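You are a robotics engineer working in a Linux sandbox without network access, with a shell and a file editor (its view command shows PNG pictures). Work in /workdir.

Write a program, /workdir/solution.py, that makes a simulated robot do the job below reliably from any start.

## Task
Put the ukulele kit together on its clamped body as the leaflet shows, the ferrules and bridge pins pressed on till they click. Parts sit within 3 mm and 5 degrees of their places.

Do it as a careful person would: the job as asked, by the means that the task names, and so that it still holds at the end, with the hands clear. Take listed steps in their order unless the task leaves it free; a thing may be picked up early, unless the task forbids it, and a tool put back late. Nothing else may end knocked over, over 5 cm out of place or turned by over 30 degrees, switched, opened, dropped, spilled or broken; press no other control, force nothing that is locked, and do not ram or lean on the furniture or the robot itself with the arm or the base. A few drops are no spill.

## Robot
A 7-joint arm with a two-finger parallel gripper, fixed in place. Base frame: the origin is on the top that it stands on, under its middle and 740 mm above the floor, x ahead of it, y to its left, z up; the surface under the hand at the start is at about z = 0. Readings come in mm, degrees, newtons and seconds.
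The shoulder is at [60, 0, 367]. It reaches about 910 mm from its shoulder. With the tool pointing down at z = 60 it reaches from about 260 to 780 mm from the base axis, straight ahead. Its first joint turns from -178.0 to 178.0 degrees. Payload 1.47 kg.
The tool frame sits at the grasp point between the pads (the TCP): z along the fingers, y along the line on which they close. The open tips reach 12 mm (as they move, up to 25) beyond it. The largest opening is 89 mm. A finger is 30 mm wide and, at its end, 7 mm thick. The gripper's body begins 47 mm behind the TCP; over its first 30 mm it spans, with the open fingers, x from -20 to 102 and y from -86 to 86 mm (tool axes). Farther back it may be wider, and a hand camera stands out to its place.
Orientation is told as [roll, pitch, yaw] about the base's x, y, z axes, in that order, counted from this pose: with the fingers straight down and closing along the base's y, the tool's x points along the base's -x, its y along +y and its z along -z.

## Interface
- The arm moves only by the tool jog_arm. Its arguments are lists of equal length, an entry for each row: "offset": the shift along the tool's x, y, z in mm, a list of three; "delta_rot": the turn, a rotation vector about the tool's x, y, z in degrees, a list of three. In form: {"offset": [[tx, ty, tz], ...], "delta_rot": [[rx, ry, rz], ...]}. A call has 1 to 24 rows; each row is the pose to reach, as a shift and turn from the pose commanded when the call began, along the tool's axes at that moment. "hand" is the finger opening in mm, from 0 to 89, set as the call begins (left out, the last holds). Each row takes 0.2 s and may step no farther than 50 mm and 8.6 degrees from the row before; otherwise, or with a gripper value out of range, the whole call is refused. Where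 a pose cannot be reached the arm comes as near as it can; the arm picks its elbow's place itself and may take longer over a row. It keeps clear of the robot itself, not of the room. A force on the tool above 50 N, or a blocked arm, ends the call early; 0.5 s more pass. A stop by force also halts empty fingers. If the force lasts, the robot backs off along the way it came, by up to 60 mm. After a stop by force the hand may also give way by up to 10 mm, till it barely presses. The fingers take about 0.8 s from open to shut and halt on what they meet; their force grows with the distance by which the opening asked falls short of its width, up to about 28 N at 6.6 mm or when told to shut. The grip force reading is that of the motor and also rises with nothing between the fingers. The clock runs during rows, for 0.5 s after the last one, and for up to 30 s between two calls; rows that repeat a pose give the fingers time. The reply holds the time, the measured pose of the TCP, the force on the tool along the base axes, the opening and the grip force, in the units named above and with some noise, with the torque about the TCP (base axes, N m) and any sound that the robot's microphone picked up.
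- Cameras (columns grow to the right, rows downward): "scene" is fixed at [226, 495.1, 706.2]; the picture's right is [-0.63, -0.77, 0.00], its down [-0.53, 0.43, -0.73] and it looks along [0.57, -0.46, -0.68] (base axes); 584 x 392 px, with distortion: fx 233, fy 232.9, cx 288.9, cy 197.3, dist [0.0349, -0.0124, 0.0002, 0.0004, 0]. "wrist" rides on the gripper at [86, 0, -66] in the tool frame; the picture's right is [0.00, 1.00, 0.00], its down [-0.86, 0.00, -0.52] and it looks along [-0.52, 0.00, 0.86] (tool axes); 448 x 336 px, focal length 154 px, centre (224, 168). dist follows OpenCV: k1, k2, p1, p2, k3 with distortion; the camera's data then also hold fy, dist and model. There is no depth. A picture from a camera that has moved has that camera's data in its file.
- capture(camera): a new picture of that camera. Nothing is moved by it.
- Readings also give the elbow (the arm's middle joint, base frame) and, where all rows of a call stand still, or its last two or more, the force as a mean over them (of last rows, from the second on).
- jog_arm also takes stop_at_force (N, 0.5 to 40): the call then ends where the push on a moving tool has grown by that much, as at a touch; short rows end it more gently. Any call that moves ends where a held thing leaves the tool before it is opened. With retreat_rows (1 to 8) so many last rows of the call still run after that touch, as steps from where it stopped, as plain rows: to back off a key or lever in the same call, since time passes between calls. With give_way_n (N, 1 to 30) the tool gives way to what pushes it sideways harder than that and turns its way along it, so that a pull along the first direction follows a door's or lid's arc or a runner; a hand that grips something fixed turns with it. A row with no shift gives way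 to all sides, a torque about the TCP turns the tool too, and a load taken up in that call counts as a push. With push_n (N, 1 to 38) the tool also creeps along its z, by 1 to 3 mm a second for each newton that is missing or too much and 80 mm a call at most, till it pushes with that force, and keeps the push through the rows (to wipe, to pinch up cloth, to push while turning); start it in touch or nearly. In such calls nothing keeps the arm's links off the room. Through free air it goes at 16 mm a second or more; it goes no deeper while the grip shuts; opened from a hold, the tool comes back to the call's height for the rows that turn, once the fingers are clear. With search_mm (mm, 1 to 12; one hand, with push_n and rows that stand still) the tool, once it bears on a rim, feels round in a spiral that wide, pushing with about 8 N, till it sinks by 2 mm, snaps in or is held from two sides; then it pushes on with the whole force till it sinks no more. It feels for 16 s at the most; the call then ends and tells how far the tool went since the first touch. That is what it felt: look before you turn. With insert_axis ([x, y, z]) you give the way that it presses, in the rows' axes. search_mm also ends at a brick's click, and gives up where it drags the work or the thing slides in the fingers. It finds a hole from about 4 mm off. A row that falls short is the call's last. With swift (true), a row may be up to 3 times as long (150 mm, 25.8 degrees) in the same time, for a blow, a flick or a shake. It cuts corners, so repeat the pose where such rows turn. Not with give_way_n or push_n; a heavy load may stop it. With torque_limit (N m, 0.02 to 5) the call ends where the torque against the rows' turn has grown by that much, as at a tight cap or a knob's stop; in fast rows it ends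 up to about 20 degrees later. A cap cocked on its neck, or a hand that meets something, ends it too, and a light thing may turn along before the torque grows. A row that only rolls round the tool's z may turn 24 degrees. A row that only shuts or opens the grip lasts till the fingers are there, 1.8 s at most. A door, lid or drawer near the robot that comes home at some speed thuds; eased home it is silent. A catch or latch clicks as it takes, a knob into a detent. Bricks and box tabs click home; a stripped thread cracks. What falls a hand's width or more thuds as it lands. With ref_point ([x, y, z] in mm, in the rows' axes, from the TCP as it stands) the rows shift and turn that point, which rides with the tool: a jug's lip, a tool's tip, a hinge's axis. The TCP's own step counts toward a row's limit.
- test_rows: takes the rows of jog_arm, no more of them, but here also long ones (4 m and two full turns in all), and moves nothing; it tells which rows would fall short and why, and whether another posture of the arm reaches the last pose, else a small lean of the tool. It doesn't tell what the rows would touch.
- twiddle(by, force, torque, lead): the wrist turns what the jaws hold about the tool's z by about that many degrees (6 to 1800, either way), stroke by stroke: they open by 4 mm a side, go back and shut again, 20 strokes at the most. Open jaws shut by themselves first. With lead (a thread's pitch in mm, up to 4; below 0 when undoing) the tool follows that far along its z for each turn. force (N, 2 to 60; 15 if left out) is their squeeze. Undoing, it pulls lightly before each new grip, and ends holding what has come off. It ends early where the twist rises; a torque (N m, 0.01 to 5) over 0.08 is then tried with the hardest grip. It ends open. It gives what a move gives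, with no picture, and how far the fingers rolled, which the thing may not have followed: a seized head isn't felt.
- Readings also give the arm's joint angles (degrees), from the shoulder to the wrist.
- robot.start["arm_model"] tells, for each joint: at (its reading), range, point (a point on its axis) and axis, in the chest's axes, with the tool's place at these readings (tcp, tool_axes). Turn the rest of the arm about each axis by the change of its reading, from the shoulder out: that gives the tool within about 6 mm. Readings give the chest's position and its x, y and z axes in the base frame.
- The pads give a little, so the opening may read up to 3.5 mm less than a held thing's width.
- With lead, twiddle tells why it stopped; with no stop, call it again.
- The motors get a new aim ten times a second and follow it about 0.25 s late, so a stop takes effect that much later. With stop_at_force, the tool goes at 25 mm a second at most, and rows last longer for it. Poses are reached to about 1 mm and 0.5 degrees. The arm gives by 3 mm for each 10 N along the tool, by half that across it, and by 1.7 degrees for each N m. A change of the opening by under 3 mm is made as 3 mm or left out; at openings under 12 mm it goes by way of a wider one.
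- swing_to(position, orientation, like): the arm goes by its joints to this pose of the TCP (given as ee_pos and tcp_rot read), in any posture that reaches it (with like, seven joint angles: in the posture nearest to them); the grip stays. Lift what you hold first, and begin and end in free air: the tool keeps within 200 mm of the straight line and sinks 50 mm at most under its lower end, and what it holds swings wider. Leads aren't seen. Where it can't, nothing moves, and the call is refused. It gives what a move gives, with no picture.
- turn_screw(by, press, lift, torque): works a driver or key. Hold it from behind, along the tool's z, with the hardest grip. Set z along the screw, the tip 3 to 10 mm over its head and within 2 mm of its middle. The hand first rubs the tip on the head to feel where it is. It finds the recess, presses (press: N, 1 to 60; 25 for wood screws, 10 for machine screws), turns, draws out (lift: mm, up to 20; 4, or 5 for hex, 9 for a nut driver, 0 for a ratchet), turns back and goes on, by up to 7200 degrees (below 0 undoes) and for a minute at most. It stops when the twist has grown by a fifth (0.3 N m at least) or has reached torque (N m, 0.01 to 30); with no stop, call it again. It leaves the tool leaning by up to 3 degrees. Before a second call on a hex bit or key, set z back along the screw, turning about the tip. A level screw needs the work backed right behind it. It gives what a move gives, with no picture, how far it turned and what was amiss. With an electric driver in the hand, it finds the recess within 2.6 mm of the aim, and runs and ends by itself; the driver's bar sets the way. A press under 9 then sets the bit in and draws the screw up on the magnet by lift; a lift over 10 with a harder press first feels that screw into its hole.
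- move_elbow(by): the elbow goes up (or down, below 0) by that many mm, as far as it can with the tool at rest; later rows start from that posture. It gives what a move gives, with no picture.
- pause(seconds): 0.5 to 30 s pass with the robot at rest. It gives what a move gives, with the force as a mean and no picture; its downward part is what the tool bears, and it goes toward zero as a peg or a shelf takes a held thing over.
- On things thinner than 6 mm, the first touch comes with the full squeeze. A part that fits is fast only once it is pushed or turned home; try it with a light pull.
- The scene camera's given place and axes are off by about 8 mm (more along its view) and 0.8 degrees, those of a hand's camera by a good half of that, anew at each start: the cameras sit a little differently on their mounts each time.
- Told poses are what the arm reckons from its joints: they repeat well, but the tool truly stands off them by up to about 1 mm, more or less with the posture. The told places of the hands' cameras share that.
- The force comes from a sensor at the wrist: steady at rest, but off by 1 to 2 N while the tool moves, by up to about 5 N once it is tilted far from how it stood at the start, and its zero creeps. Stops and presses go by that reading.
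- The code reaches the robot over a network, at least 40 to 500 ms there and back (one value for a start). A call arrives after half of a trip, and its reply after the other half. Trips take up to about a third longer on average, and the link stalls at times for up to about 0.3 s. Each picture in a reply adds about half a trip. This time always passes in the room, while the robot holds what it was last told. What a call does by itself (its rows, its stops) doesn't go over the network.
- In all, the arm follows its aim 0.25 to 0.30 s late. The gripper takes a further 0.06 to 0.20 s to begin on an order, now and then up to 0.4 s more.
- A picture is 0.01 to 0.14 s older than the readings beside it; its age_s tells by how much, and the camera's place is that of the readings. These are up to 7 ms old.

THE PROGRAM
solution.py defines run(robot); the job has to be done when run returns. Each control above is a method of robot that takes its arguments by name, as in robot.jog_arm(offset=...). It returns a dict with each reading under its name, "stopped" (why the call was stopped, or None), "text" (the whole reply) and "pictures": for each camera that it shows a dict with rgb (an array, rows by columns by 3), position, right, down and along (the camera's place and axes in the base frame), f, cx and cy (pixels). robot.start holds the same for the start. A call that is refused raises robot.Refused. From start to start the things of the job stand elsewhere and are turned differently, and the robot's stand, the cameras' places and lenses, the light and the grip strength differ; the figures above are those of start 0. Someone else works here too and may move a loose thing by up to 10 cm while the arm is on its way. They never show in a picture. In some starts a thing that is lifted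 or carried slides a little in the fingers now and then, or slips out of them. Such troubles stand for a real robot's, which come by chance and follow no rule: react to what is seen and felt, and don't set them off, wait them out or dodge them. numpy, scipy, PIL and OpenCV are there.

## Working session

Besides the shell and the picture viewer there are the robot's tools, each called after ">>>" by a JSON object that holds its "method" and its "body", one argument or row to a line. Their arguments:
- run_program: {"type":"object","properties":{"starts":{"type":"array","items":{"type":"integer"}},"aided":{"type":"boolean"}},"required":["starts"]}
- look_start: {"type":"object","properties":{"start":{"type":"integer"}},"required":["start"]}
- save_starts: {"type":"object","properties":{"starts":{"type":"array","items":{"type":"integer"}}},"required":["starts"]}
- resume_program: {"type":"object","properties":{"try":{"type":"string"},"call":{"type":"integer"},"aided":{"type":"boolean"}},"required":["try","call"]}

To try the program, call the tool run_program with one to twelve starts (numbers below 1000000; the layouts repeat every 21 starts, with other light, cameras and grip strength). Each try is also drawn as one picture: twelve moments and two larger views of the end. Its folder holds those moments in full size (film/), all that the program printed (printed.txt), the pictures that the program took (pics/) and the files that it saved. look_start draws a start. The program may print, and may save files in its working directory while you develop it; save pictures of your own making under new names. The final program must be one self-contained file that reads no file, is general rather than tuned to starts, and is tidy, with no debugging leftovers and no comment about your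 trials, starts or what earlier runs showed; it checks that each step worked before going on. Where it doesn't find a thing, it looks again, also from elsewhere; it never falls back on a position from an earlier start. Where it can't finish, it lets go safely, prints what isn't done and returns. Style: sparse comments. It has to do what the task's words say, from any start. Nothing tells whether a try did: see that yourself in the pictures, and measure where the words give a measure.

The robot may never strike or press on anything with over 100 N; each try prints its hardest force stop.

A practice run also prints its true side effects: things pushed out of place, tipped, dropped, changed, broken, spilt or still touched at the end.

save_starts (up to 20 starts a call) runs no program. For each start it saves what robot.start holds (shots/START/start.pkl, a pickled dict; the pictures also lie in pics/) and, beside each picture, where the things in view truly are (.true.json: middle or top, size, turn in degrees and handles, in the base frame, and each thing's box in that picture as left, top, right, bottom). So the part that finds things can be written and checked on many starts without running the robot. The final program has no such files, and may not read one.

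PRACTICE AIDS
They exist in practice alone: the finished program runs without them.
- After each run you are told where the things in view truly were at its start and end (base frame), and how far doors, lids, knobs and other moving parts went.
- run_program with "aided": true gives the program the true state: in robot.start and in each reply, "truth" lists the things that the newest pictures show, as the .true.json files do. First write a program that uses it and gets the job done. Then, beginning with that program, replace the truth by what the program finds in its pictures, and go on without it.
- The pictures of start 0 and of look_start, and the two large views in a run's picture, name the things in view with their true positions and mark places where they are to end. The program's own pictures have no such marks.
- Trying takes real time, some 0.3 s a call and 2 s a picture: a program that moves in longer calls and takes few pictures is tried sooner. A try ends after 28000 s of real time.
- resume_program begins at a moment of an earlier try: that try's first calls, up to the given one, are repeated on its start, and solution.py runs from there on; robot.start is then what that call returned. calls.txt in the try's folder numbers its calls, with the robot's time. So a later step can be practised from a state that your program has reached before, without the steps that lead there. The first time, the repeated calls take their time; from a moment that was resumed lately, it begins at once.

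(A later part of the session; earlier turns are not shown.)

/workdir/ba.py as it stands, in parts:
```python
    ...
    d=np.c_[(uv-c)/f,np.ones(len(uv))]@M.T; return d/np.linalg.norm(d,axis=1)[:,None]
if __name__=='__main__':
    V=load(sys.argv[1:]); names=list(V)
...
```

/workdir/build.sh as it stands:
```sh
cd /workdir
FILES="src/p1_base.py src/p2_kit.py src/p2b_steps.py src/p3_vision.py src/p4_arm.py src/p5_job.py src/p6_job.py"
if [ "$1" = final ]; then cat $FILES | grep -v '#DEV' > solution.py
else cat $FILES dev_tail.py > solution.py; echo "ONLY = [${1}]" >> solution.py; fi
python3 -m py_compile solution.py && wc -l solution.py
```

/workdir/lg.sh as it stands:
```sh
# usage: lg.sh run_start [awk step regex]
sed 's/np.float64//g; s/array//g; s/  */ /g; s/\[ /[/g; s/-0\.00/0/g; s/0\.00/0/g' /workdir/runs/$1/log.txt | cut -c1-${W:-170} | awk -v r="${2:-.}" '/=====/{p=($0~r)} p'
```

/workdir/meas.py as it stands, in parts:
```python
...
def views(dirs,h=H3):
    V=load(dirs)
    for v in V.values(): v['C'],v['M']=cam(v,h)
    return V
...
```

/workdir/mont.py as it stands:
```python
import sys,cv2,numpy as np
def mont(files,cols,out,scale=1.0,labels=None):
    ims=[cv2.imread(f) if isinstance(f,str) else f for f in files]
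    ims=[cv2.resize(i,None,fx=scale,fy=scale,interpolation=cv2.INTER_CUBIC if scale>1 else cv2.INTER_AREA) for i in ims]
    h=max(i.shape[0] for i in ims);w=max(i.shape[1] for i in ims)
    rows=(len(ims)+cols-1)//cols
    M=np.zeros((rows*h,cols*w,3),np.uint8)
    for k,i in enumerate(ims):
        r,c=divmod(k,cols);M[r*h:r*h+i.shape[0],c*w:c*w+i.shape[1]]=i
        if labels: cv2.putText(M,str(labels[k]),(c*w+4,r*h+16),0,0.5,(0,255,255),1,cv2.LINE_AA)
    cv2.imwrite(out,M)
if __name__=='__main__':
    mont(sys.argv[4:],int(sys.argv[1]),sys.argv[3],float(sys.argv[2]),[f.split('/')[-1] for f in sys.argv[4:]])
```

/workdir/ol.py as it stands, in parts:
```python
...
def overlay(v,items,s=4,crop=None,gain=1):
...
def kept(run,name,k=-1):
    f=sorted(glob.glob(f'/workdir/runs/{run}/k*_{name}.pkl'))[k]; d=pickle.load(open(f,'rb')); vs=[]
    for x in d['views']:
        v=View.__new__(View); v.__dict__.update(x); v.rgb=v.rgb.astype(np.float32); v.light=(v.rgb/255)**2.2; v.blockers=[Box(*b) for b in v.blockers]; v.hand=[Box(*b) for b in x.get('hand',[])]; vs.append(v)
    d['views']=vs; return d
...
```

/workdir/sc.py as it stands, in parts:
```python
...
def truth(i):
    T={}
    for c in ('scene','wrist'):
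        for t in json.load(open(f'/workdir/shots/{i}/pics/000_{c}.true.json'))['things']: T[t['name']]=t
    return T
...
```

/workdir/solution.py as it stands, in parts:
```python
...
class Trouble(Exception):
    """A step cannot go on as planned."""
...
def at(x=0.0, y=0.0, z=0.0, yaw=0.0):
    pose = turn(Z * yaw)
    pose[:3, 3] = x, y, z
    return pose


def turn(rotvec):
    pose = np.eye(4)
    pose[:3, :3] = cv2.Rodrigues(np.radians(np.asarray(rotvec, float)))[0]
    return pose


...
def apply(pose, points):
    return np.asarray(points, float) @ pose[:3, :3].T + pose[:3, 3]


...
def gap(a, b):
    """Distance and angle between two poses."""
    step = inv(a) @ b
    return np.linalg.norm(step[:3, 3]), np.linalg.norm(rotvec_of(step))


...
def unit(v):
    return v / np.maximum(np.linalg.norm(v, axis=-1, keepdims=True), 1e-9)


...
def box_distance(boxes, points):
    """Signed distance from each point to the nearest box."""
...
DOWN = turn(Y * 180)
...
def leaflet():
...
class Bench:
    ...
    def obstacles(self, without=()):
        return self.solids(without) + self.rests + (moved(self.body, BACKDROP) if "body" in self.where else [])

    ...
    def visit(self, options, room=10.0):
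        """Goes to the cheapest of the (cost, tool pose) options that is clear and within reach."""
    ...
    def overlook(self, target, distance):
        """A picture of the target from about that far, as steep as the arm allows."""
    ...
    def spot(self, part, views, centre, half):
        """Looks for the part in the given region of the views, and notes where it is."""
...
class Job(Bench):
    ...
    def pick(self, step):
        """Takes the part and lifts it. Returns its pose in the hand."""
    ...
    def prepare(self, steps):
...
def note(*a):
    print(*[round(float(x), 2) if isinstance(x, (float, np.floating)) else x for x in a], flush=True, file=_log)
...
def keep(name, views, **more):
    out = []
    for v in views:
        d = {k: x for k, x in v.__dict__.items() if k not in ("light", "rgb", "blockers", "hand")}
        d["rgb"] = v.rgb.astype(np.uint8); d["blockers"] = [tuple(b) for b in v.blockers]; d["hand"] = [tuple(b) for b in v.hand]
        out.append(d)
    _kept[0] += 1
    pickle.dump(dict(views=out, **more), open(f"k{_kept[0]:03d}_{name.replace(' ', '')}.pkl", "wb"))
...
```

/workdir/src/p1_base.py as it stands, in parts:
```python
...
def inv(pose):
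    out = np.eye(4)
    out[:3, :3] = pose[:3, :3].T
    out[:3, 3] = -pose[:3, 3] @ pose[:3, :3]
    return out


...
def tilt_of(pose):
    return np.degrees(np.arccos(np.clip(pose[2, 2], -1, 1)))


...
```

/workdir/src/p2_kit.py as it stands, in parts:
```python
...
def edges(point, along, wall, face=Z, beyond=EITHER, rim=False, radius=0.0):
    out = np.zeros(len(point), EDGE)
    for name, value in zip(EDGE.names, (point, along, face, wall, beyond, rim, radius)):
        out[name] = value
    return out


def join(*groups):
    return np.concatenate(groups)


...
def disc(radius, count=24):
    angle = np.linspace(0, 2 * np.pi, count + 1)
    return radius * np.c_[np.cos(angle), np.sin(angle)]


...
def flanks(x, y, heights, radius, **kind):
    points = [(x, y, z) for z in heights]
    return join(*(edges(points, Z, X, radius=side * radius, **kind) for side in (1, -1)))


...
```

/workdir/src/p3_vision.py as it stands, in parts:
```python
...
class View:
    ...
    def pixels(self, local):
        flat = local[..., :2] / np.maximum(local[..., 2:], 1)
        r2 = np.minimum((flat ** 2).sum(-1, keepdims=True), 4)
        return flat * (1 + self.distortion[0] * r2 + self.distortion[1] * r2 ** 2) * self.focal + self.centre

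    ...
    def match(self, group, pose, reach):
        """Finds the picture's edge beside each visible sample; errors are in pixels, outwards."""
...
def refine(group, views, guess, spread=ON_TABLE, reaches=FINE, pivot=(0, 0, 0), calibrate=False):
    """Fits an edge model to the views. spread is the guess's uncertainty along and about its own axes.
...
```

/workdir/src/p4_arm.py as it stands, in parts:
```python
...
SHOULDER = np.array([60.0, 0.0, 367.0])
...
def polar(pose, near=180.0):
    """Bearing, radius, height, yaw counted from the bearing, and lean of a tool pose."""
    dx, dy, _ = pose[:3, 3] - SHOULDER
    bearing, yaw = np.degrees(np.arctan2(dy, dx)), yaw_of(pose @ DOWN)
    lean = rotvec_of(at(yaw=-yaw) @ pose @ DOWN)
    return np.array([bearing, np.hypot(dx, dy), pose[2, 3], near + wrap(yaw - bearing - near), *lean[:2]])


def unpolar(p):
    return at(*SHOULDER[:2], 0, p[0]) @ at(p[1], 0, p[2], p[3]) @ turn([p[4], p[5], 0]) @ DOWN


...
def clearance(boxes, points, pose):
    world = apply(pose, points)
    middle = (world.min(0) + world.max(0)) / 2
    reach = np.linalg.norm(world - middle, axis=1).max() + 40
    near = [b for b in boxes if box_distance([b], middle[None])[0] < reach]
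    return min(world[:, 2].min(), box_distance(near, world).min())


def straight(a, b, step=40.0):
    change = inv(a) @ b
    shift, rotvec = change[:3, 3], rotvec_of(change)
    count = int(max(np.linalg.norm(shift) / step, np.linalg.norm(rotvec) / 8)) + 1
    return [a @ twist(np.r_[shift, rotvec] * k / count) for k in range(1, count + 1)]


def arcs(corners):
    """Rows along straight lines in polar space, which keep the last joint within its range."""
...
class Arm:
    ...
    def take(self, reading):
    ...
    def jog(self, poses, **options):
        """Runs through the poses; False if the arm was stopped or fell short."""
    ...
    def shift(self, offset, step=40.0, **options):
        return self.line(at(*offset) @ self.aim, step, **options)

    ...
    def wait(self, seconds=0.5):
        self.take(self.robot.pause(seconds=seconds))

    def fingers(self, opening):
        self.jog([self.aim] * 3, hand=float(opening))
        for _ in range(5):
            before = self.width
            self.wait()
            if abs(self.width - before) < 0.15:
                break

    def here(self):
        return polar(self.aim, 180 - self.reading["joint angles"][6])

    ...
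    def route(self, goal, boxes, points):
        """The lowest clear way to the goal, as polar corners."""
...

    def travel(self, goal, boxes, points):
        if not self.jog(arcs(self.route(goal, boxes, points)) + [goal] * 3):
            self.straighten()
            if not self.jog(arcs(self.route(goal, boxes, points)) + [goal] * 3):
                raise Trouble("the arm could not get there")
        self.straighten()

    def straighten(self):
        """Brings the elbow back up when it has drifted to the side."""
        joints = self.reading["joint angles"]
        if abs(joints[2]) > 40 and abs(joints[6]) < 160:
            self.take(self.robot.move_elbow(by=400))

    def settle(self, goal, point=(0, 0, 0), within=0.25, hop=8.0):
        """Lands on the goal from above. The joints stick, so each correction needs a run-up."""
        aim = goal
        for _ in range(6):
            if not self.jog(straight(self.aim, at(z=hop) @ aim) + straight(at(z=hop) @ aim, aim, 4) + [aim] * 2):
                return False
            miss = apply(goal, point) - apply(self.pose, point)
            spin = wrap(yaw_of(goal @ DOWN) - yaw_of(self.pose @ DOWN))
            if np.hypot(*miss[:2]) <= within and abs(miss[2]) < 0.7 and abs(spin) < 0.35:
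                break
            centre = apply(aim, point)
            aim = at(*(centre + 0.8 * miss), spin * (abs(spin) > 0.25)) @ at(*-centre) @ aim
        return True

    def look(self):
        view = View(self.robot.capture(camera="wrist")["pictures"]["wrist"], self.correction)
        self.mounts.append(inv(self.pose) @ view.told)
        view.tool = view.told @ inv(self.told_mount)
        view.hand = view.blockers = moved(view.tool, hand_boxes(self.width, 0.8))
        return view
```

```bash
cd /workdir && python3 - <<'E'
s=open('src/p4_arm.py').read()
a=s.index("    def travel(self, goal, boxes, points):"); b=s.index("    def settle(")
s=s[:a]+'''    def travel(self, goal, boxes, points):
        for _ in range(6):
            rows = arcs(self.route(goal, boxes, points))
            start = polar(self.aim)[0]
            near = [*itertools.takewhile(lambda row: abs(polar(row)[0] - start) < 75, rows)]
            whole = len(near) == len(rows)
            arrived = self.jog(near + [goal] * 3 * whole)
            if self.reading["stopped"]:
                raise Trouble("the hand met something on its way")
            if abs(self.reading["joint angles"][2]) > 35:
                self.straighten(boxes, points)
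            elif not arrived:
                break
            if whole and gap(self.pose, goal)[0] < 3:
                return
        raise Trouble("the arm could not get there")

    def straighten(self, boxes, points):
        """Swings the elbow upright again, which drifts aside as the arm goes round."""
        start = self.aim
        rise = next((z for z in (0, 20, 40, 70, 100) if clearance(boxes, points, at(z=z - 25) @ start) > 10), 100)
        self.shift((0, 0, rise))
        joints, (bearing, _, _, roll, _, _) = self.reading["joint angles"], self.here()
        like = [bearing, joints[1] * np.cos(np.radians(joints[2])), 0, joints[3], 0, joints[5], 180 - roll]
        try:
            self.take(self.robot.swing_to(position=self.reading["ee_pos"], orientation=self.reading["tcp_rot"],
                                          like=[float(angle) for angle in like]))
        except self.robot.Refused:
            self.take(self.robot.move_elbow(by=400))
        note("  straighten", rise, np.round(joints), np.round(self.reading["joint angles"]))  #DEV
        self.aim = self.pose
        self.jog(straight(self.aim, start) + [start] * 2)

'''+s[b:]
open('src/p4_arm.py','w').write(s)
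E
cat > exp1.py <<'E'
def run(robot):
    job, steps = Job(robot), leaflet()
    job.prepare(steps); arm = job.arm
    boxes = job.obstacles()
    grid = apply(job.body, [(x, y, -65) for x in range(-520, 421, 10) for y in range(-230, 171, 10)])
    rad = np.hypot(*(grid - SHOULDER)[:, :2].T)
    room = box_distance(boxes, grid + 8 * Z)
    # compliance
    for r in (200, 260, 340, 450, 560, 660):
        k = np.argmax(np.where(abs(rad - r) < 12, room, -1))
        note("compliance", r, room[k])
        if room[k] < 40: continue
        arm.fingers(0)
        p = polar(at(*grid[k]) @ DOWN); p[2:] = 40, 180, 0, 0
        if not job.visit([(0, unpolar(p))], 5): continue
        arm.shift((0, 0, -25), 1, stop_at_force=2); arm.wait(); arm.shift((0, 0, 1)); arm.wait()
        f0, p0, a0 = arm.force, arm.pose, arm.aim
        R = at(yaw=p[0])[:3, :3]
        for i in range(9):
            f = arm.force - f0
            arm.jog([at(*(f[:2] * 0.15), -min(2, max(0, (24 - f[2]) * 0.3))) @ arm.aim] * 3); arm.wait()
            note(" ", (arm.aim - a0)[:3, 3] @ R, (arm.pose - p0)[:3, 3] @ R, (arm.force - f0) @ R, round(arm.reading["joint angles"][2]))
        arm.shift((0, 0, 30), 5)
    by = {s.name: s for s in steps}
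    for name, lean, h in (("ferrule 1", 0, 3), ("ferrule 2", 55, 25), ("ferrule 3", 55, 90), ("ferrule 4", 30, 90), ("bridge pin 1", 20, 20), ("bridge pin 2", 0, 90), ("nut", 30, 90), ("saddle", 20, 60)):
        note("=====", name)
        try:
            held = job.pick(by[name])
        except Trouble as t:
            note("TROUBLE", t); continue
        k = np.argmax(np.where(abs(rad - 450) < 130, room, -1)); spot = grid[k]
        room = np.minimum(room, np.linalg.norm(grid - spot, axis=1) * 1.2)
        opts = [(0, at(*spot[:2], h + 35, yaw) @ turn(Y * lean) @ DOWN) for yaw in range(0, 360, 20)]
        if not job.visit(opts, 2): note("no way"); job.visit([(0, at(*spot[:2], 90, yaw) @ DOWN) for yaw in range(0, 360, 20)], 2)
        arm.grasp, job.load = None, []
        arm.fingers(40); arm.shift((0, 0, 60)); arm.fingers(89); arm.wait(3)
        far = job.overlook(spot, 280)
        r = robot.capture(camera="wrist")
        things = [t for t in r["truth"] if by[name].part.name.split()[-1] in t["name"]] if isinstance(r["truth"], list) else r["truth"]
        t = min(things, key=lambda t: np.linalg.norm(np.array(t["centre"]) - spot), default=None)
        note("truth", t, spot)
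        if t is None: continue
        c = np.array(t["centre"]); views = []
        for yaw, pitch, d in ((60, 12, 140), (130, -15, 140), (180, 25, 130), (240, -20, 140), (300, 0, 150)):
            tool = at(yaw=polar(at(*c) @ DOWN)[0] + yaw) @ turn(Y * pitch) @ DOWN
            tool[:3, 3] = c - apply(tool @ arm.mount, d * unit(np.array([0, -0.1, 1])))
            if job.visit([(k, at(z=15 * k) @ tool) for k in range(4)], 10): views.append(arm.look())
        keep("lie" + name, far + views, truth=t, body=job.body)
E
sh build.sh && cat exp1.py >> solution.py
```

```text
1311 solution.py
```

>>> {"method": "run_program", "body": {
  "starts": [3,2,8],
  "aided": true
}}

```text
start 3: the program ran to its end; ended at 903 s after 599 calls; force stops 0; side effects: none; picture: runs/016_start3/film.png
truly, at the start (base frame, mm): ukulele neck middle [365.0, 373.0, 31.0], turned -89.0 degrees; fretboard middle [189.0, 250.0, 15.0], turned -94.0 degrees; bridge middle [51.0, 444.0, 5.0], turned -18.0 degrees; carved rosette middle [143.0, 438.0, 6.0], turned -57.0 degrees; bone nut middle [425.0, -268.0, 18.0], turned -25.0 degrees; bone saddle middle [459.0, -284.0, 19.0], turned -25.0 degrees; brass ferrule middle [364.0, -218.0, 18.0], turned -115.0 degrees; brass ferrule middle [347.0, -254.0, 18.0], turned -115.0 degrees; brass ferrule middle [397.0, -233.0, 18.0], turned -115.0 degrees; brass ferrule middle [380.0, -269.0, 18.0], turned -115.0 degrees; leaflet middle [585.0, 216.0, 133.0], turned -85.0 degrees; neck rest middle [365.0, 370.0, 14.0], turned -89.0 degrees
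truly, at the end (base frame, mm): ukulele neck middle [365.0, 373.0, 31.0], turned -89.0 degrees; fretboard middle [189.0, 250.0, 15.0], turned -94.0 degrees; bridge middle [51.0, 444.0, 5.0], turned -18.0 degrees; carved rosette middle [143.0, 438.0, 6.0], turned -57.0 degrees; bone nut middle [258.0, -414.0, 3.0], turned -144.0 degrees; bone saddle middle [359.0, -378.0, 6.0], turned -39.0 degrees; brass ferrule middle [50.0, -370.0, 5.0], turned 179.0 degrees; brass ferrule middle [165.0, -370.0, 6.0], turned -114.0 degrees; bridge pin middle [100.0, 546.0, 4.0], turned -42.0 degrees; brass ferrule middle [324.0, -412.0, 6.0], turned -112.0 degrees; bridge pin middle [113.0, -330.0, 4.0], turned -100.0 degrees; brass ferrule middle [265.0, 679.0, 5.0], turned -134.0 degrees; parts holder middle [372.0, -244.0, 8.0], turned -115.0 degrees; mug middle [620.0, -390.0, 48.0], turned 0.0 degrees

start 2: the program crashed; ended at 239 s after 160 calls; force stops 0; side effects: none; picture: runs/016_start2/film.png
truly, at the start (base frame, mm): ukulele neck middle [398.0, 499.0, 31.0], turned -89.0 degrees; fretboard middle [105.0, 344.0, 15.0], turned -72.0 degrees; bridge middle [112.0, 544.0, 5.0], turned 1.0 degrees; carved rosette middle [184.0, 528.0, 6.0], turned -69.0 degrees; bone nut middle [421.0, -79.0, 18.0], turned 14.0 degrees; bone saddle middle [458.0, -70.0, 19.0], turned 14.0 degrees; bridge pin middle [268.0, -96.0, 14.0], turned -76.0 degrees; brass ferrule middle [342.0, -78.0, 18.0], turned -76.0 degrees; brass ferrule middle [352.0, -116.0, 18.0], turned -76.0 degrees; bridge pin middle [303.0, -87.0, 14.0], turned -76.0 degrees; brass ferrule middle [377.0, -69.0, 18.0], turned -76.0 degrees; bridge pin middle [313.0, -126.0, 14.0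], turned -76.0 degrees; brass ferrule middle [387.0, -108.0, 18.0], turned -76.0 degrees; leaflet middle [585.0, 309.0, 133.0], turned -94.0 degrees; neck rest middle [398.0, 496.0, 14.0], turned -89.0 degrees
truly, at the end (base frame, mm): ukulele neck middle [398.0, 499.0, 31.0], turned -89.0 degrees; fretboard middle [105.0, 344.0, 15.0], turned -72.0 degrees; bridge middle [112.0, 544.0, 5.0], turned 1.0 degrees; carved rosette middle [184.0, 528.0, 6.0], turned -69.0 degrees; neck rest middle [398.0, 496.0, 14.0], turned -89.0 degrees
Traceback (most recent call last):
  File "solution.py", line 1326, in run
    if not job.visit([(0, unpolar(p))], 5): continue
           ~~~~~~~~~^^^^^^^^^^^^^^^^^^^^^^
  File "solution.py", line 920, in visit
    self.travel(pose)
    ~~~~~~~~~~~^^^^^^
  File "solution.py", line 893, in travel
    self.arm.travel(goal, self.obstacles(), self.points())
    ~~~~~~~~~~~~~~~^^^^^^^^^^^^^^^^^^^^^^^^^^^^^^^^^^^^^^^
  File "solution.py", line 811, in travel
    raise Trouble("the arm could not get there")
<run_path>.Trouble: the arm could not get there

start 8: the program ran to its end; ended at 802 s after 526 calls; force stops 0; side effects: none; picture: runs/016_start8/film.png
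truly, at the start (base frame, mm): ukulele neck middle [395.0, 526.0, 31.0], turned -92.0 degrees; fretboard middle [127.0, 379.0, 15.0], turned -94.0 degrees; bridge middle [143.0, 561.0, 5.0], turned -30.0 degrees; carved rosette middle [230.0, 633.0, 6.0], turned -124.0 degrees; bone nut middle [454.0, -109.0, 18.0], turned -4.0 degrees; bone saddle middle [492.0, -111.0, 19.0], turned -4.0 degrees; brass ferrule middle [380.0, -83.0, 18.0], turned -94.0 degrees; brass ferrule middle [377.0, -123.0, 18.0], turned -94.0 degrees; brass ferrule middle [415.0, -86.0, 18.0], turned -94.0 degrees; brass ferrule middle [413.0, -126.0, 18.0], turned -94.0 degrees; neck rest middle [395.0, 523.0, 14.0], turned -92.0 degrees
truly, at the end (base frame, mm): ukulele neck middle [395.0, 526.0, 31.0], turned -92.0 degrees; fretboard middle [127.0, 379.0, 15.0], turned -94.0 degrees; bridge middle [143.0, 561.0, 5.0], turned -30.0 degrees; carved rosette middle [230.0, 633.0, 6.0], turned -124.0 degrees; bone nut middle [454.0, -109.0, 18.0], turned -4.0 degrees; bone saddle middle [492.0, -112.0, 19.0], turned -4.0 degrees; brass ferrule middle [241.0, -260.0, 5.0], turned -145.0 degrees; brass ferrule middle [366.0, -304.0, 6.0], turned -124.0 degrees; bridge pin middle [101.0, 525.0, 4.0], turned 36.0 degrees; parts holder middle [396.0, -105.0, 8.0], turned -94.0 degrees; mug middle [620.0, -290.0, 48.0], turned 0.0 degrees
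```

```bash
cd /workdir && f() { sed 's/np.float64//g; s/  */ /g; s/\[ /[/g; s/-0\.00/0/g; s/0\.00/0/g' runs/$1/log.txt; }; f 016_start3 | grep -A9 '^compliance' | awk '/^compliance/{print; n=0; next} {n++; if(n==2||n==4||n==6||n==9) print}' | cut -c1-110; f 016_start3 | grep -E 'straighten|short' | cut -c1-150 | head -12; f 016_start2 | tail -5 | cut -c1-200; for s in 3 8; do f 016_start$s | grep -E '^truth|TROUBLE|no way' | cut -c1-190; done
```

```text
compliance 200 108.48
 straighten 0 [-19.00 -72.00 -47.00 161.00 -44.00 85.00 52.00] [-21.00 -70 -46.00 161.00 -43.00 83.00 50]
 [0 0 -2.00] [0.08 -0.40 -1.10] [-0.42 -0.48 4.40] 30
 !! short ((4.800708281076864), (0.1)) [-140.7, 26.1, 29.7, 161.3, -108.7, 13.3, 83.1] chest axes: [[1.0, 0.0,
 [-0.58 -0.64 -2.61] [0.08 -0.40 -1.10] [-1.68 -1.62 23.50] 30
compliance 260 158.59
 !! short ((3.0149792702438285), (0.14142134726243152)) [-133.5, 27.6, 27.5, 154.6, -88.0, 12.3, 66.6] chest a
 [-0.33 0.21 -3.00] [-0.19 0.31 -1.00] [-0.83 -0.87 19.70] 27
 [-0.09 0.40 -1.00] [-0.19 0.31 -1.00] [-1.06 -1.66 23.90] 27
 [-0.55 -0.09 -1.09] [-0.19 0.31 -1.00] [-0.59 0.32 23.80] 27
compliance 340 232.57
 [-0.15 -0.06 -4.00] [0.01 -0.20 -1.00] [-2.58 -0.77 9.80] 30
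 [-0.20 -0.11 -1.20] [-0.10 -0.10 -1.10] [-2.67 -1.18 15.70] 30
 [-1.17 -0.27 -3.83] [-0.09 -0.20 -1.10] [-2.80 0.02 24.50] 30
 [-0.19 -0.21 -1.20] [-0.09 -0.20 -1.10] [-2.80 0.02 24.50] 30
compliance 450 104.03
 [0 0 -2.00] [0.22 -0.02 -0.90] [-1.14 -0.10 2.80] -6
 [0.03 -0.14 -0.90] [0.22 -0.02 -0.90] [-3.24 -0.05 7.80] -6
 !! short ((4.045580922438696), (0.09999999999999996)) [-49.2, 33.6, -6.1, 131.9, 12.3, 14.9, -8.8] chest axes
 !! short ((3.3487460339655435), (0.1)) [-49.2, 33.6, -6.1, 131.9, 12.3, 14.8, -8.8] chest axes: [[1.0, 0.0, 0
compliance 560 103.38
 [-0.27 0 -4.00] [0.17 0.15 -1.30] [-3.75 -0.30 6.70] 27
 [0.04 0.22 -1.40] [0.17 0.15 -1.30] [-3.97 -0.26 9.80] 27
 !! short ((4.2877995522178995), (0.0)) [50.2, 52.2, 26.5, 100.3, -36.7, 36.4, 23.6] chest axes: [[1.0, 0.0, 0
 !! short ((3.7327938598321113), (0.1)) [50.2, 52.1, 26.5, 100.3, -36.7, 36.2, 23.6] chest axes: [[1.0, 0.0, 0
compliance 660 47.9
 !! short ((3.0275072254248987), (0.2236067750451301)) [41.7, 67.1, 21.5, 67.0, -25.8, 50.4, 12.1] chest axes:
 [0.29 0.10 -3.00] [0.28 -0.05 -1.30] [-3.78 0.18 9.20] 22
 [0.44 0.06 -1.00] [0.28 -0.05 -1.30] [-6.52 0.10 12.90] 22
 [0.44 0.06 -1.00] [0.28 -0.05 -1.30] [-5.10 -0.01 17.00] 22
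 straighten 0 [-46.00 -12.00 46.00 149.00 8.00 65.00 -7.00] [-1.00 -8.00 0 149.00 0 64.00 0]
 straighten 0 [35.00 -39.00 -42.00 168.00 -34.00 48.00 155.00] [-2.00 -32.00 2.00 170 1.00 42.00 129.00]
 straighten 0 [35.00 22.00 46.00 102.00 -25.00 73.00 150] [74.00 17.00 1.00 102.00 -9.00 70 138.00]
 !! short ((4.261424701591588), (0.3932618870893907)) [-19.0, -72.3, -46.8, 160.7, -44.5, 85.3, 51.9] chest axes: [[1.0, 0.0, 0.0], [0.0, 1.0, 0.0], [
 straighten 0 [-19.00 -72.00 -47.00 161.00 -44.00 85.00 52.00] [-21.00 -70 -46.00 161.00 -43.00 83.00 50]
 straighten 20 [-25.00 -80 -108.00 171.00 -106.00 78.00 53.00] [-144.00 11.00 34.00 170 -82.00 6.00 59.00]
 !! short ((4.800708281076864), (0.1)) [-140.7, 26.1, 29.7, 161.3, -108.7, 13.3, 83.1] chest axes: [[1.0, 0.0, 0.0], [0.0, 1.0, 001], [0.0, 001, 1.0]]
 !! short ((5.295018885707586), (0.0999999999999901)) [-139.5, 17.0, 28.8, 165.8, -95.6, 8.1, 71.3] chest axes: [[1.0, 0.0, 0.0], [0.0, 1.0, 0.0], [0.
 !! short ((3.0149792702438285), (0.14142134726243152)) [-133.5, 27.6, 27.5, 154.6, -88.0, 12.3, 66.6] chest axes: [[1.0, 0.0, 0.0], [0.0, 1.0, 001], 
 !! short ((3.327055755469093), (0.0)) [-133.3, 27.5, 27.3, 154.6, -88.1, 12.3, 66.8] chest axes: [[1.0, 0.0, 001], [0.0, 1.0, 002], [001, 002, 1.0]]
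 !! short ((6.448360256685408), (0.5100730039658418)) [-137.0, 20.3, 32.1, 159.4, -73.8, 11.1, 54.9] chest axes: [[1.0, 0.0, 0.0], [0.0, 1.0, 0.0], [0
 !! short ((4.812465584292521), (0.1414213472624315)) [-133.4, 32.6, 30.1, 143.9, -66.7, 17.3, 49.5] chest axes: [[1.0, 0.0, 0.0], [0.0, 1.0, 002], [0
 [-1.38 -0.50 -2.02] [0 0 -1.10] [-3.41 0.64 23.40] -5
 [-1.89 -0.41 -2.20] [-0.06 0.08 -1.00] [-2.69 -0.45 22.90] -5
 !! short ((9.865729826018956), (0.09999999999999996)) [-30.6, 29.6, -5.8, 133.9, 9.9, 16.5, -7.4] chest axes: [[1.0, 0.0, 0.0], [0.0, 1.0, 0.0], [0.0, 0.0, 1.0]]
compliance 560 45.43
 !! short ((3.6213294987029854), (0.4415620337259976)) [62.1, 47.9, 29.8, 106.3, -38.6, 35.9, 25.2] chest axes: [[1.0, 0.0, 0.0], [0.0, 1.0, 0.0], [0.0, 0.0, 1.0]]
truth {'name': 'brass ferrule', 'centre': [50.0, -370.0, 5.0], 'size': [14.0, 14.0, 9.0], 'yaw': 179.0, 'tilt': 0, 'foot_top_z': [0.0, 9.0]} [50.09 -371.52 0.44]
truth {'name': 'brass ferrule', 'centre': [165.0, -370.0, 6.0], 'size': [14.0, 14.0, 9.0], 'yaw': -114.0, 'tilt': 90, 'foot_top_z': [-3.0, 15.0]} [180.09 -371.55 0.44]
truth {'name': 'brass ferrule', 'centre': [324.0, -412.0, 6.0], 'size': [14.0, 14.0, 9.0], 'yaw': -112.0, 'tilt': 90, 'foot_top_z': [-3.0, 15.0]} [280.09 -371.58 0.44]
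truth {'name': 'brass ferrule', 'centre': [265.0, 679.0, 5.0], 'size': [14.0, 14.0, 9.0], 'yaw': -134.0, 'tilt': 180, 'foot_top_z': [0.0, 9.0]} [210.32 558.44 0.44]
truth {'name': 'bridge pin', 'centre': [100.0, 546.0, 4.0], 'size': [8.0, 8.0, 19.0], 'yaw': -42.0, 'tilt': 90, 'foot_top_z': [-1.0, 10.0]} [120.33 568.47 0.44]
truth {'name': 'bridge pin', 'centre': [113.0, -330.0, 4.0], 'size': [8.0, 8.0, 19.0], 'yaw': -100.0, 'tilt': 90, 'foot_top_z': [-2.0, 10.0]} [110.10 -321.53 0.44]
truth {'name': 'bone nut', 'centre': [237.0, -324.0, 3.0], 'size': [6.0, 35.0, 10.0], 'yaw': -146.0, 'tilt': 90, 'foot_top_z': [0.0, 6.0]} [230.10 -321.56 0.44]
truth {'name': 'bone saddle', 'centre': [359.0, -378.0, 6.0], 'size': [3.0, 54.0, 12.0], 'yaw': -39.0, 'tilt': 0, 'foot_top_z': [0.0, 12.0]} [350.09 -371.59 0.44]
truth {'name': 'brass ferrule', 'centre': [241.0, -260.0, 5.0], 'size': [14.0, 14.0, 9.0], 'yaw': -145.0, 'tilt': 0, 'foot_top_z': [0.0, 9.0]} [239.17 -271.36 0.61]
truth {'name': 'brass ferrule', 'centre': [366.0, -304.0, 6.0], 'size': [14.0, 14.0, 9.0], 'yaw': -124.0, 'tilt': 90, 'foot_top_z': [-3.0, 15.0]} [349.17 -271.46 0.61]
truth {'name': 'brass ferrule', 'centre': [366.0, -304.0, 6.0], 'size': [14.0, 14.0, 9.0], 'yaw': -124.0, 'tilt': 90, 'foot_top_z': [-3.0, 15.0]} [449.18 -261.55 0.61]
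truth {'name': 'brass ferrule', 'centre': [241.0, -260.0, 5.0], 'size': [14.0, 14.0, 9.0], 'yaw': -145.0, 'tilt': 0, 'foot_top_z': [0.0, 9.0]} [299.22 -221.41 0.61]
truth {'name': 'bridge pin', 'centre': [392.0, -222.0, 4.0], 'size': [8.0, 8.0, 19.0], 'yaw': -152.0, 'tilt': 90, 'foot_top_z': [-2.0, 10.0]} [389.22 -221.50 0.61]
truth {'name': 'bridge pin', 'centre': [101.0, 525.0, 4.0], 'size': [8.0, 8.0, 19.0], 'yaw': 36.0, 'tilt': 90, 'foot_top_z': [-1.0, 10.0]} [49.96 578.82 0.61]
TROUBLE the arm could not get there
TROUBLE the fingers did not get hold of the saddle
```

```bash
cd /workdir && cat > t2.py <<'E'
from ol import *
rows=[]
for run,n in (('016_start3','ferrule1'),('016_start3','ferrule4'),('016_start3','ferrule2'),('016_start3','bridgepin1'),('016_start3','nut')):
    d=kept(run,'lie'+n); ims=[]
    for v in (d['views']+d['views'])[:6]:
        uv=v.pixels(apply(inv(v.pose),d['truth']['centre'])); w=50 if n=='nut' else 30
        ims.append(cv2.resize(overlay(v,[],8,(uv[0]-w/2,uv[1]-w/2,w,w),1.3),(240,240),interpolation=cv2.INTER_AREA))
    rows.append(np.hstack(ims))
cv2.imwrite('v/a.png',np.vstack(rows))
E
python3 t2.py
```

```text
Traceback (most recent call last):
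  File "/workdir/t2.py", line 9, in <module>
    cv2.imwrite('v/a.png',np.vstack(rows))
                          ~~~~~~~~~^^^^^^
ValueError: all the input array dimensions except for the concatenation axis must match exactly, but along dimension 1, the array at index 0 has size 1440 and the array at index 1 has size 960
```

View /workdir/v/a.png

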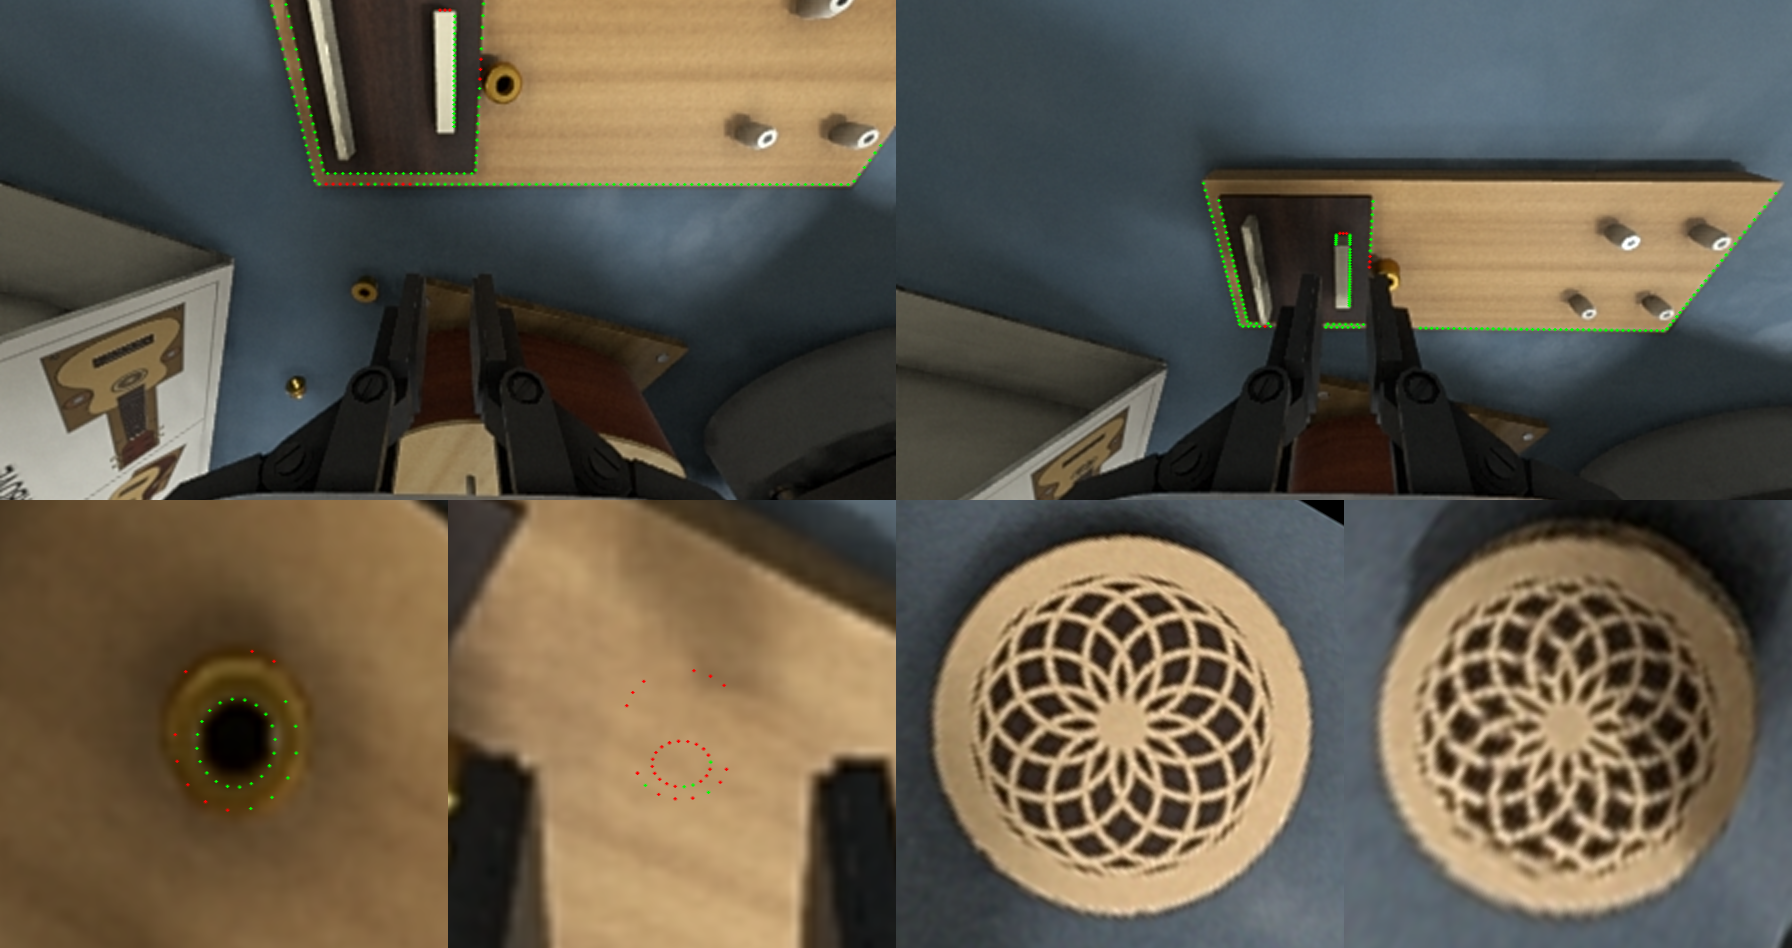

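```bash
cd /workdir && sed -i "s/(d\['views'\]+d\['views'\])/(d['views']*6)/" t2.py && python3 t2.py && echo ok
```

```text
ok
```

View /workdir/v/a.png

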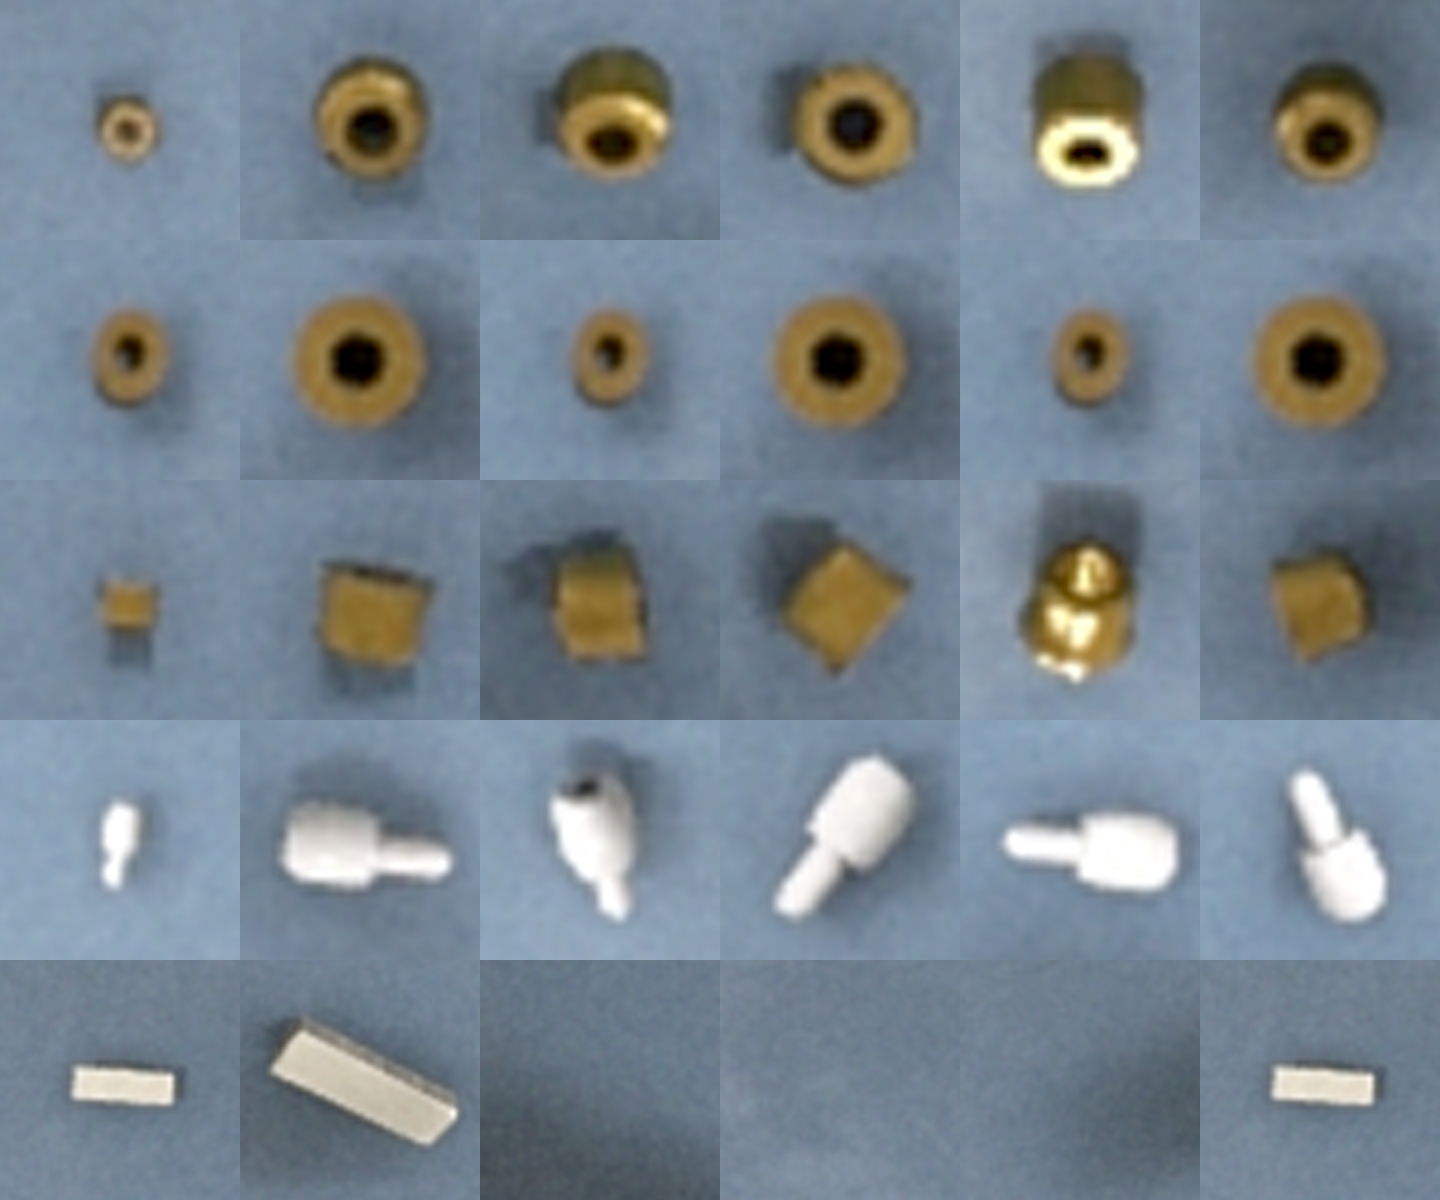

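```bash
cd /workdir
cat > t2.py <<'E'
from ol import *
from scipy.optimize import least_squares
def lathe(profile, count=20):
    p=np.array(profile,float); d=unit(np.diff(p,axis=0)); n=np.c_[-d[:,1],d[:,0]]
    out=np.c_[disc(1,count)[:-1],np.zeros(count)]
    gs=[edges(out*r+Z*z,np.cross(Z,out),out*b[0]+Z*b[1],face=out*a[0]+Z*a[1]) for (r,z),a,b in zip(p[1:-1],n,n[1:])]
    for (a,b),m in zip(zip(p,p[1:]),n):
        if m[0]>0.95:
            for t in np.linspace(0,1,int((a[1]-b[1])/1.2)+2)[1:-1]:
                r,z=a+(b-a)*t; gs.append(flanks(0,0,[z],r))
    return join(*gs)
def fer(q): 
    R,a,b,c=q
    return lathe([(0,0),(R-a,0),(R-a*c,-b*c),(R,-b),(R,-9),(0,-9)])
def pin(q):
    R,a,b,L,s0,s1,t,tl=q
    return lathe([(0,0),(R-a,0),(R-a*.3,-b*.3),(R,-b),(R,-L),(s0,-L),(s1,-18.5+tl),(t,-18.5),(0,-18.5)],16)
def fitall(build,q,cases):
    q=np.array(q,float)
    for it in range(5):
        for c in cases: c[1]=refine(build(q),c[0],c[1],c[2],pivot=(0,0,-5)).pose
        def res(q):
            g=build(q); e=[]
            for vs,p,_ in cases:
                for v in vs:
                    m=v.match(g,p,1.5)
                    if m is not None: e.append(np.c_[m.error,m.weight])
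            e=np.concatenate(e); return (np.minimum(e[:,0]**2,0.6)*e[:,1]).sum()/e[:,1].sum()
        for k in range(len(q)):
            xs=q[k]+np.linspace(-.3,.3,7)*(0.3 if build is fer and k==3 else 1); ys=[res(np.r_[q[:k],x,q[k+1:]]) for x in xs]; q[k]=xs[np.argmin(ys)]
    print(q,res(q)); return q
def best(g,vs,c,lies,spread):
    out=[]
    for lie in lies:
        for yaw in range(0,360,30 if abs(lie[2,2])<.5 else 360):
            f=refine(g,vs,at(*c,yaw)@lie,spread,(3,2,1.5,1.5),pivot=(0,0,-5)); out.append((f.share,f.pose))
    return max(out,key=lambda o:o[0])
if __name__=='__main__':
    S=(1.5,1.5,1.5,6,6,6); ims=[]
    cases=[]
    for run,n in (('016_start3','ferrule1'),('016_start3','ferrule4'),('016_start3','ferrule2'),('016_start3','ferrule3'),('016_start8','ferrule1'),('016_start8','ferrule2')):
        d=kept(run,'lie'+n); vs=d['views'][1:]; t=d['truth']
        s,p=best(fer([6.8,2,2,.3]),vs,t['centre'],[turn(Y*t['tilt'])@at(z=4.5)],S); print(n,s,len(vs),tilt_of(p),apply(p,(0,0,-4.5))); cases.append([vs,p,S])
    q=fitall(fer,[6.8,2,2,.3],cases)
    ims.append(np.hstack([overlay(v,[(fer(q),c[1])],8,(30,30)) for c in cases[:3:2] for v in c[0][1:4]]))
    cases=[]; q=[4.1,1.3,2,9.5,2.1,1.7,.9,1.2]
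    for run,n in (('016_start3','bridgepin1'),('016_start3','bridgepin2'),('016_start8','bridgepin1'),('016_start8','bridgepin2')):
        d=kept(run,'lie'+n); vs=d['views'][1:]; t=d['truth']
        s,p=best(pin(q),vs,t['centre'],[turn(Y*t['tilt'])@at(z=9.25)],S); print(n,s,len(vs),tilt_of(p),apply(p,(0,0,-4.5))); cases.append([vs,p,S])
    q=fitall(pin,q,cases)
    ims.append(np.hstack([overlay(v,[(pin(q),c[1])],8,(30,30)) for c in cases[:3:2] for v in c[0][:3]]))
    cv2.imwrite('v/a.png',np.vstack(ims))
E
python3 t2.py
```

```text
ferrule1 0.78 5 2.127804526709918 [  49.6  -370.29    3.34]
ferrule4 0.8333333333333334 1 177.63275215374313 [264.14 679.73   5.72]
ferrule2 0.8513513513513513 5 91.56866880077928 [ 164.73 -369.78    5.06]
ferrule3 0.668918918918919 5 91.90375963013659 [ 324.25 -411.34    4.38]
ferrule1 0.6333333333333333 5 1.7796776525967972 [ 240.8  -259.87    3.5 ]
ferrule2 0.7702702702702703 5 90.31330438988682 [ 366.35 -302.78    4.67]
[6.5 1.7 2.2 0.3] 0.27998481846598255
bridgepin1 0.8645833333333334 5 89.48004224604472 [102.46 549.77   4.72]
bridgepin2 0.803448275862069 5 93.16338826142105 [ 108.29 -329.83    4.76]
bridgepin1 0.7397260273972602 5 95.84878395926503 [ 389.4  -217.6     4.34]
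bridgepin2 0.7986111111111112 5 93.37969481293808 [ 97.51 529.55   4.69]
[3.6 2.  2.6 9.8 2.3 1.2 0.2 1. ] 0.18464802435381364
```

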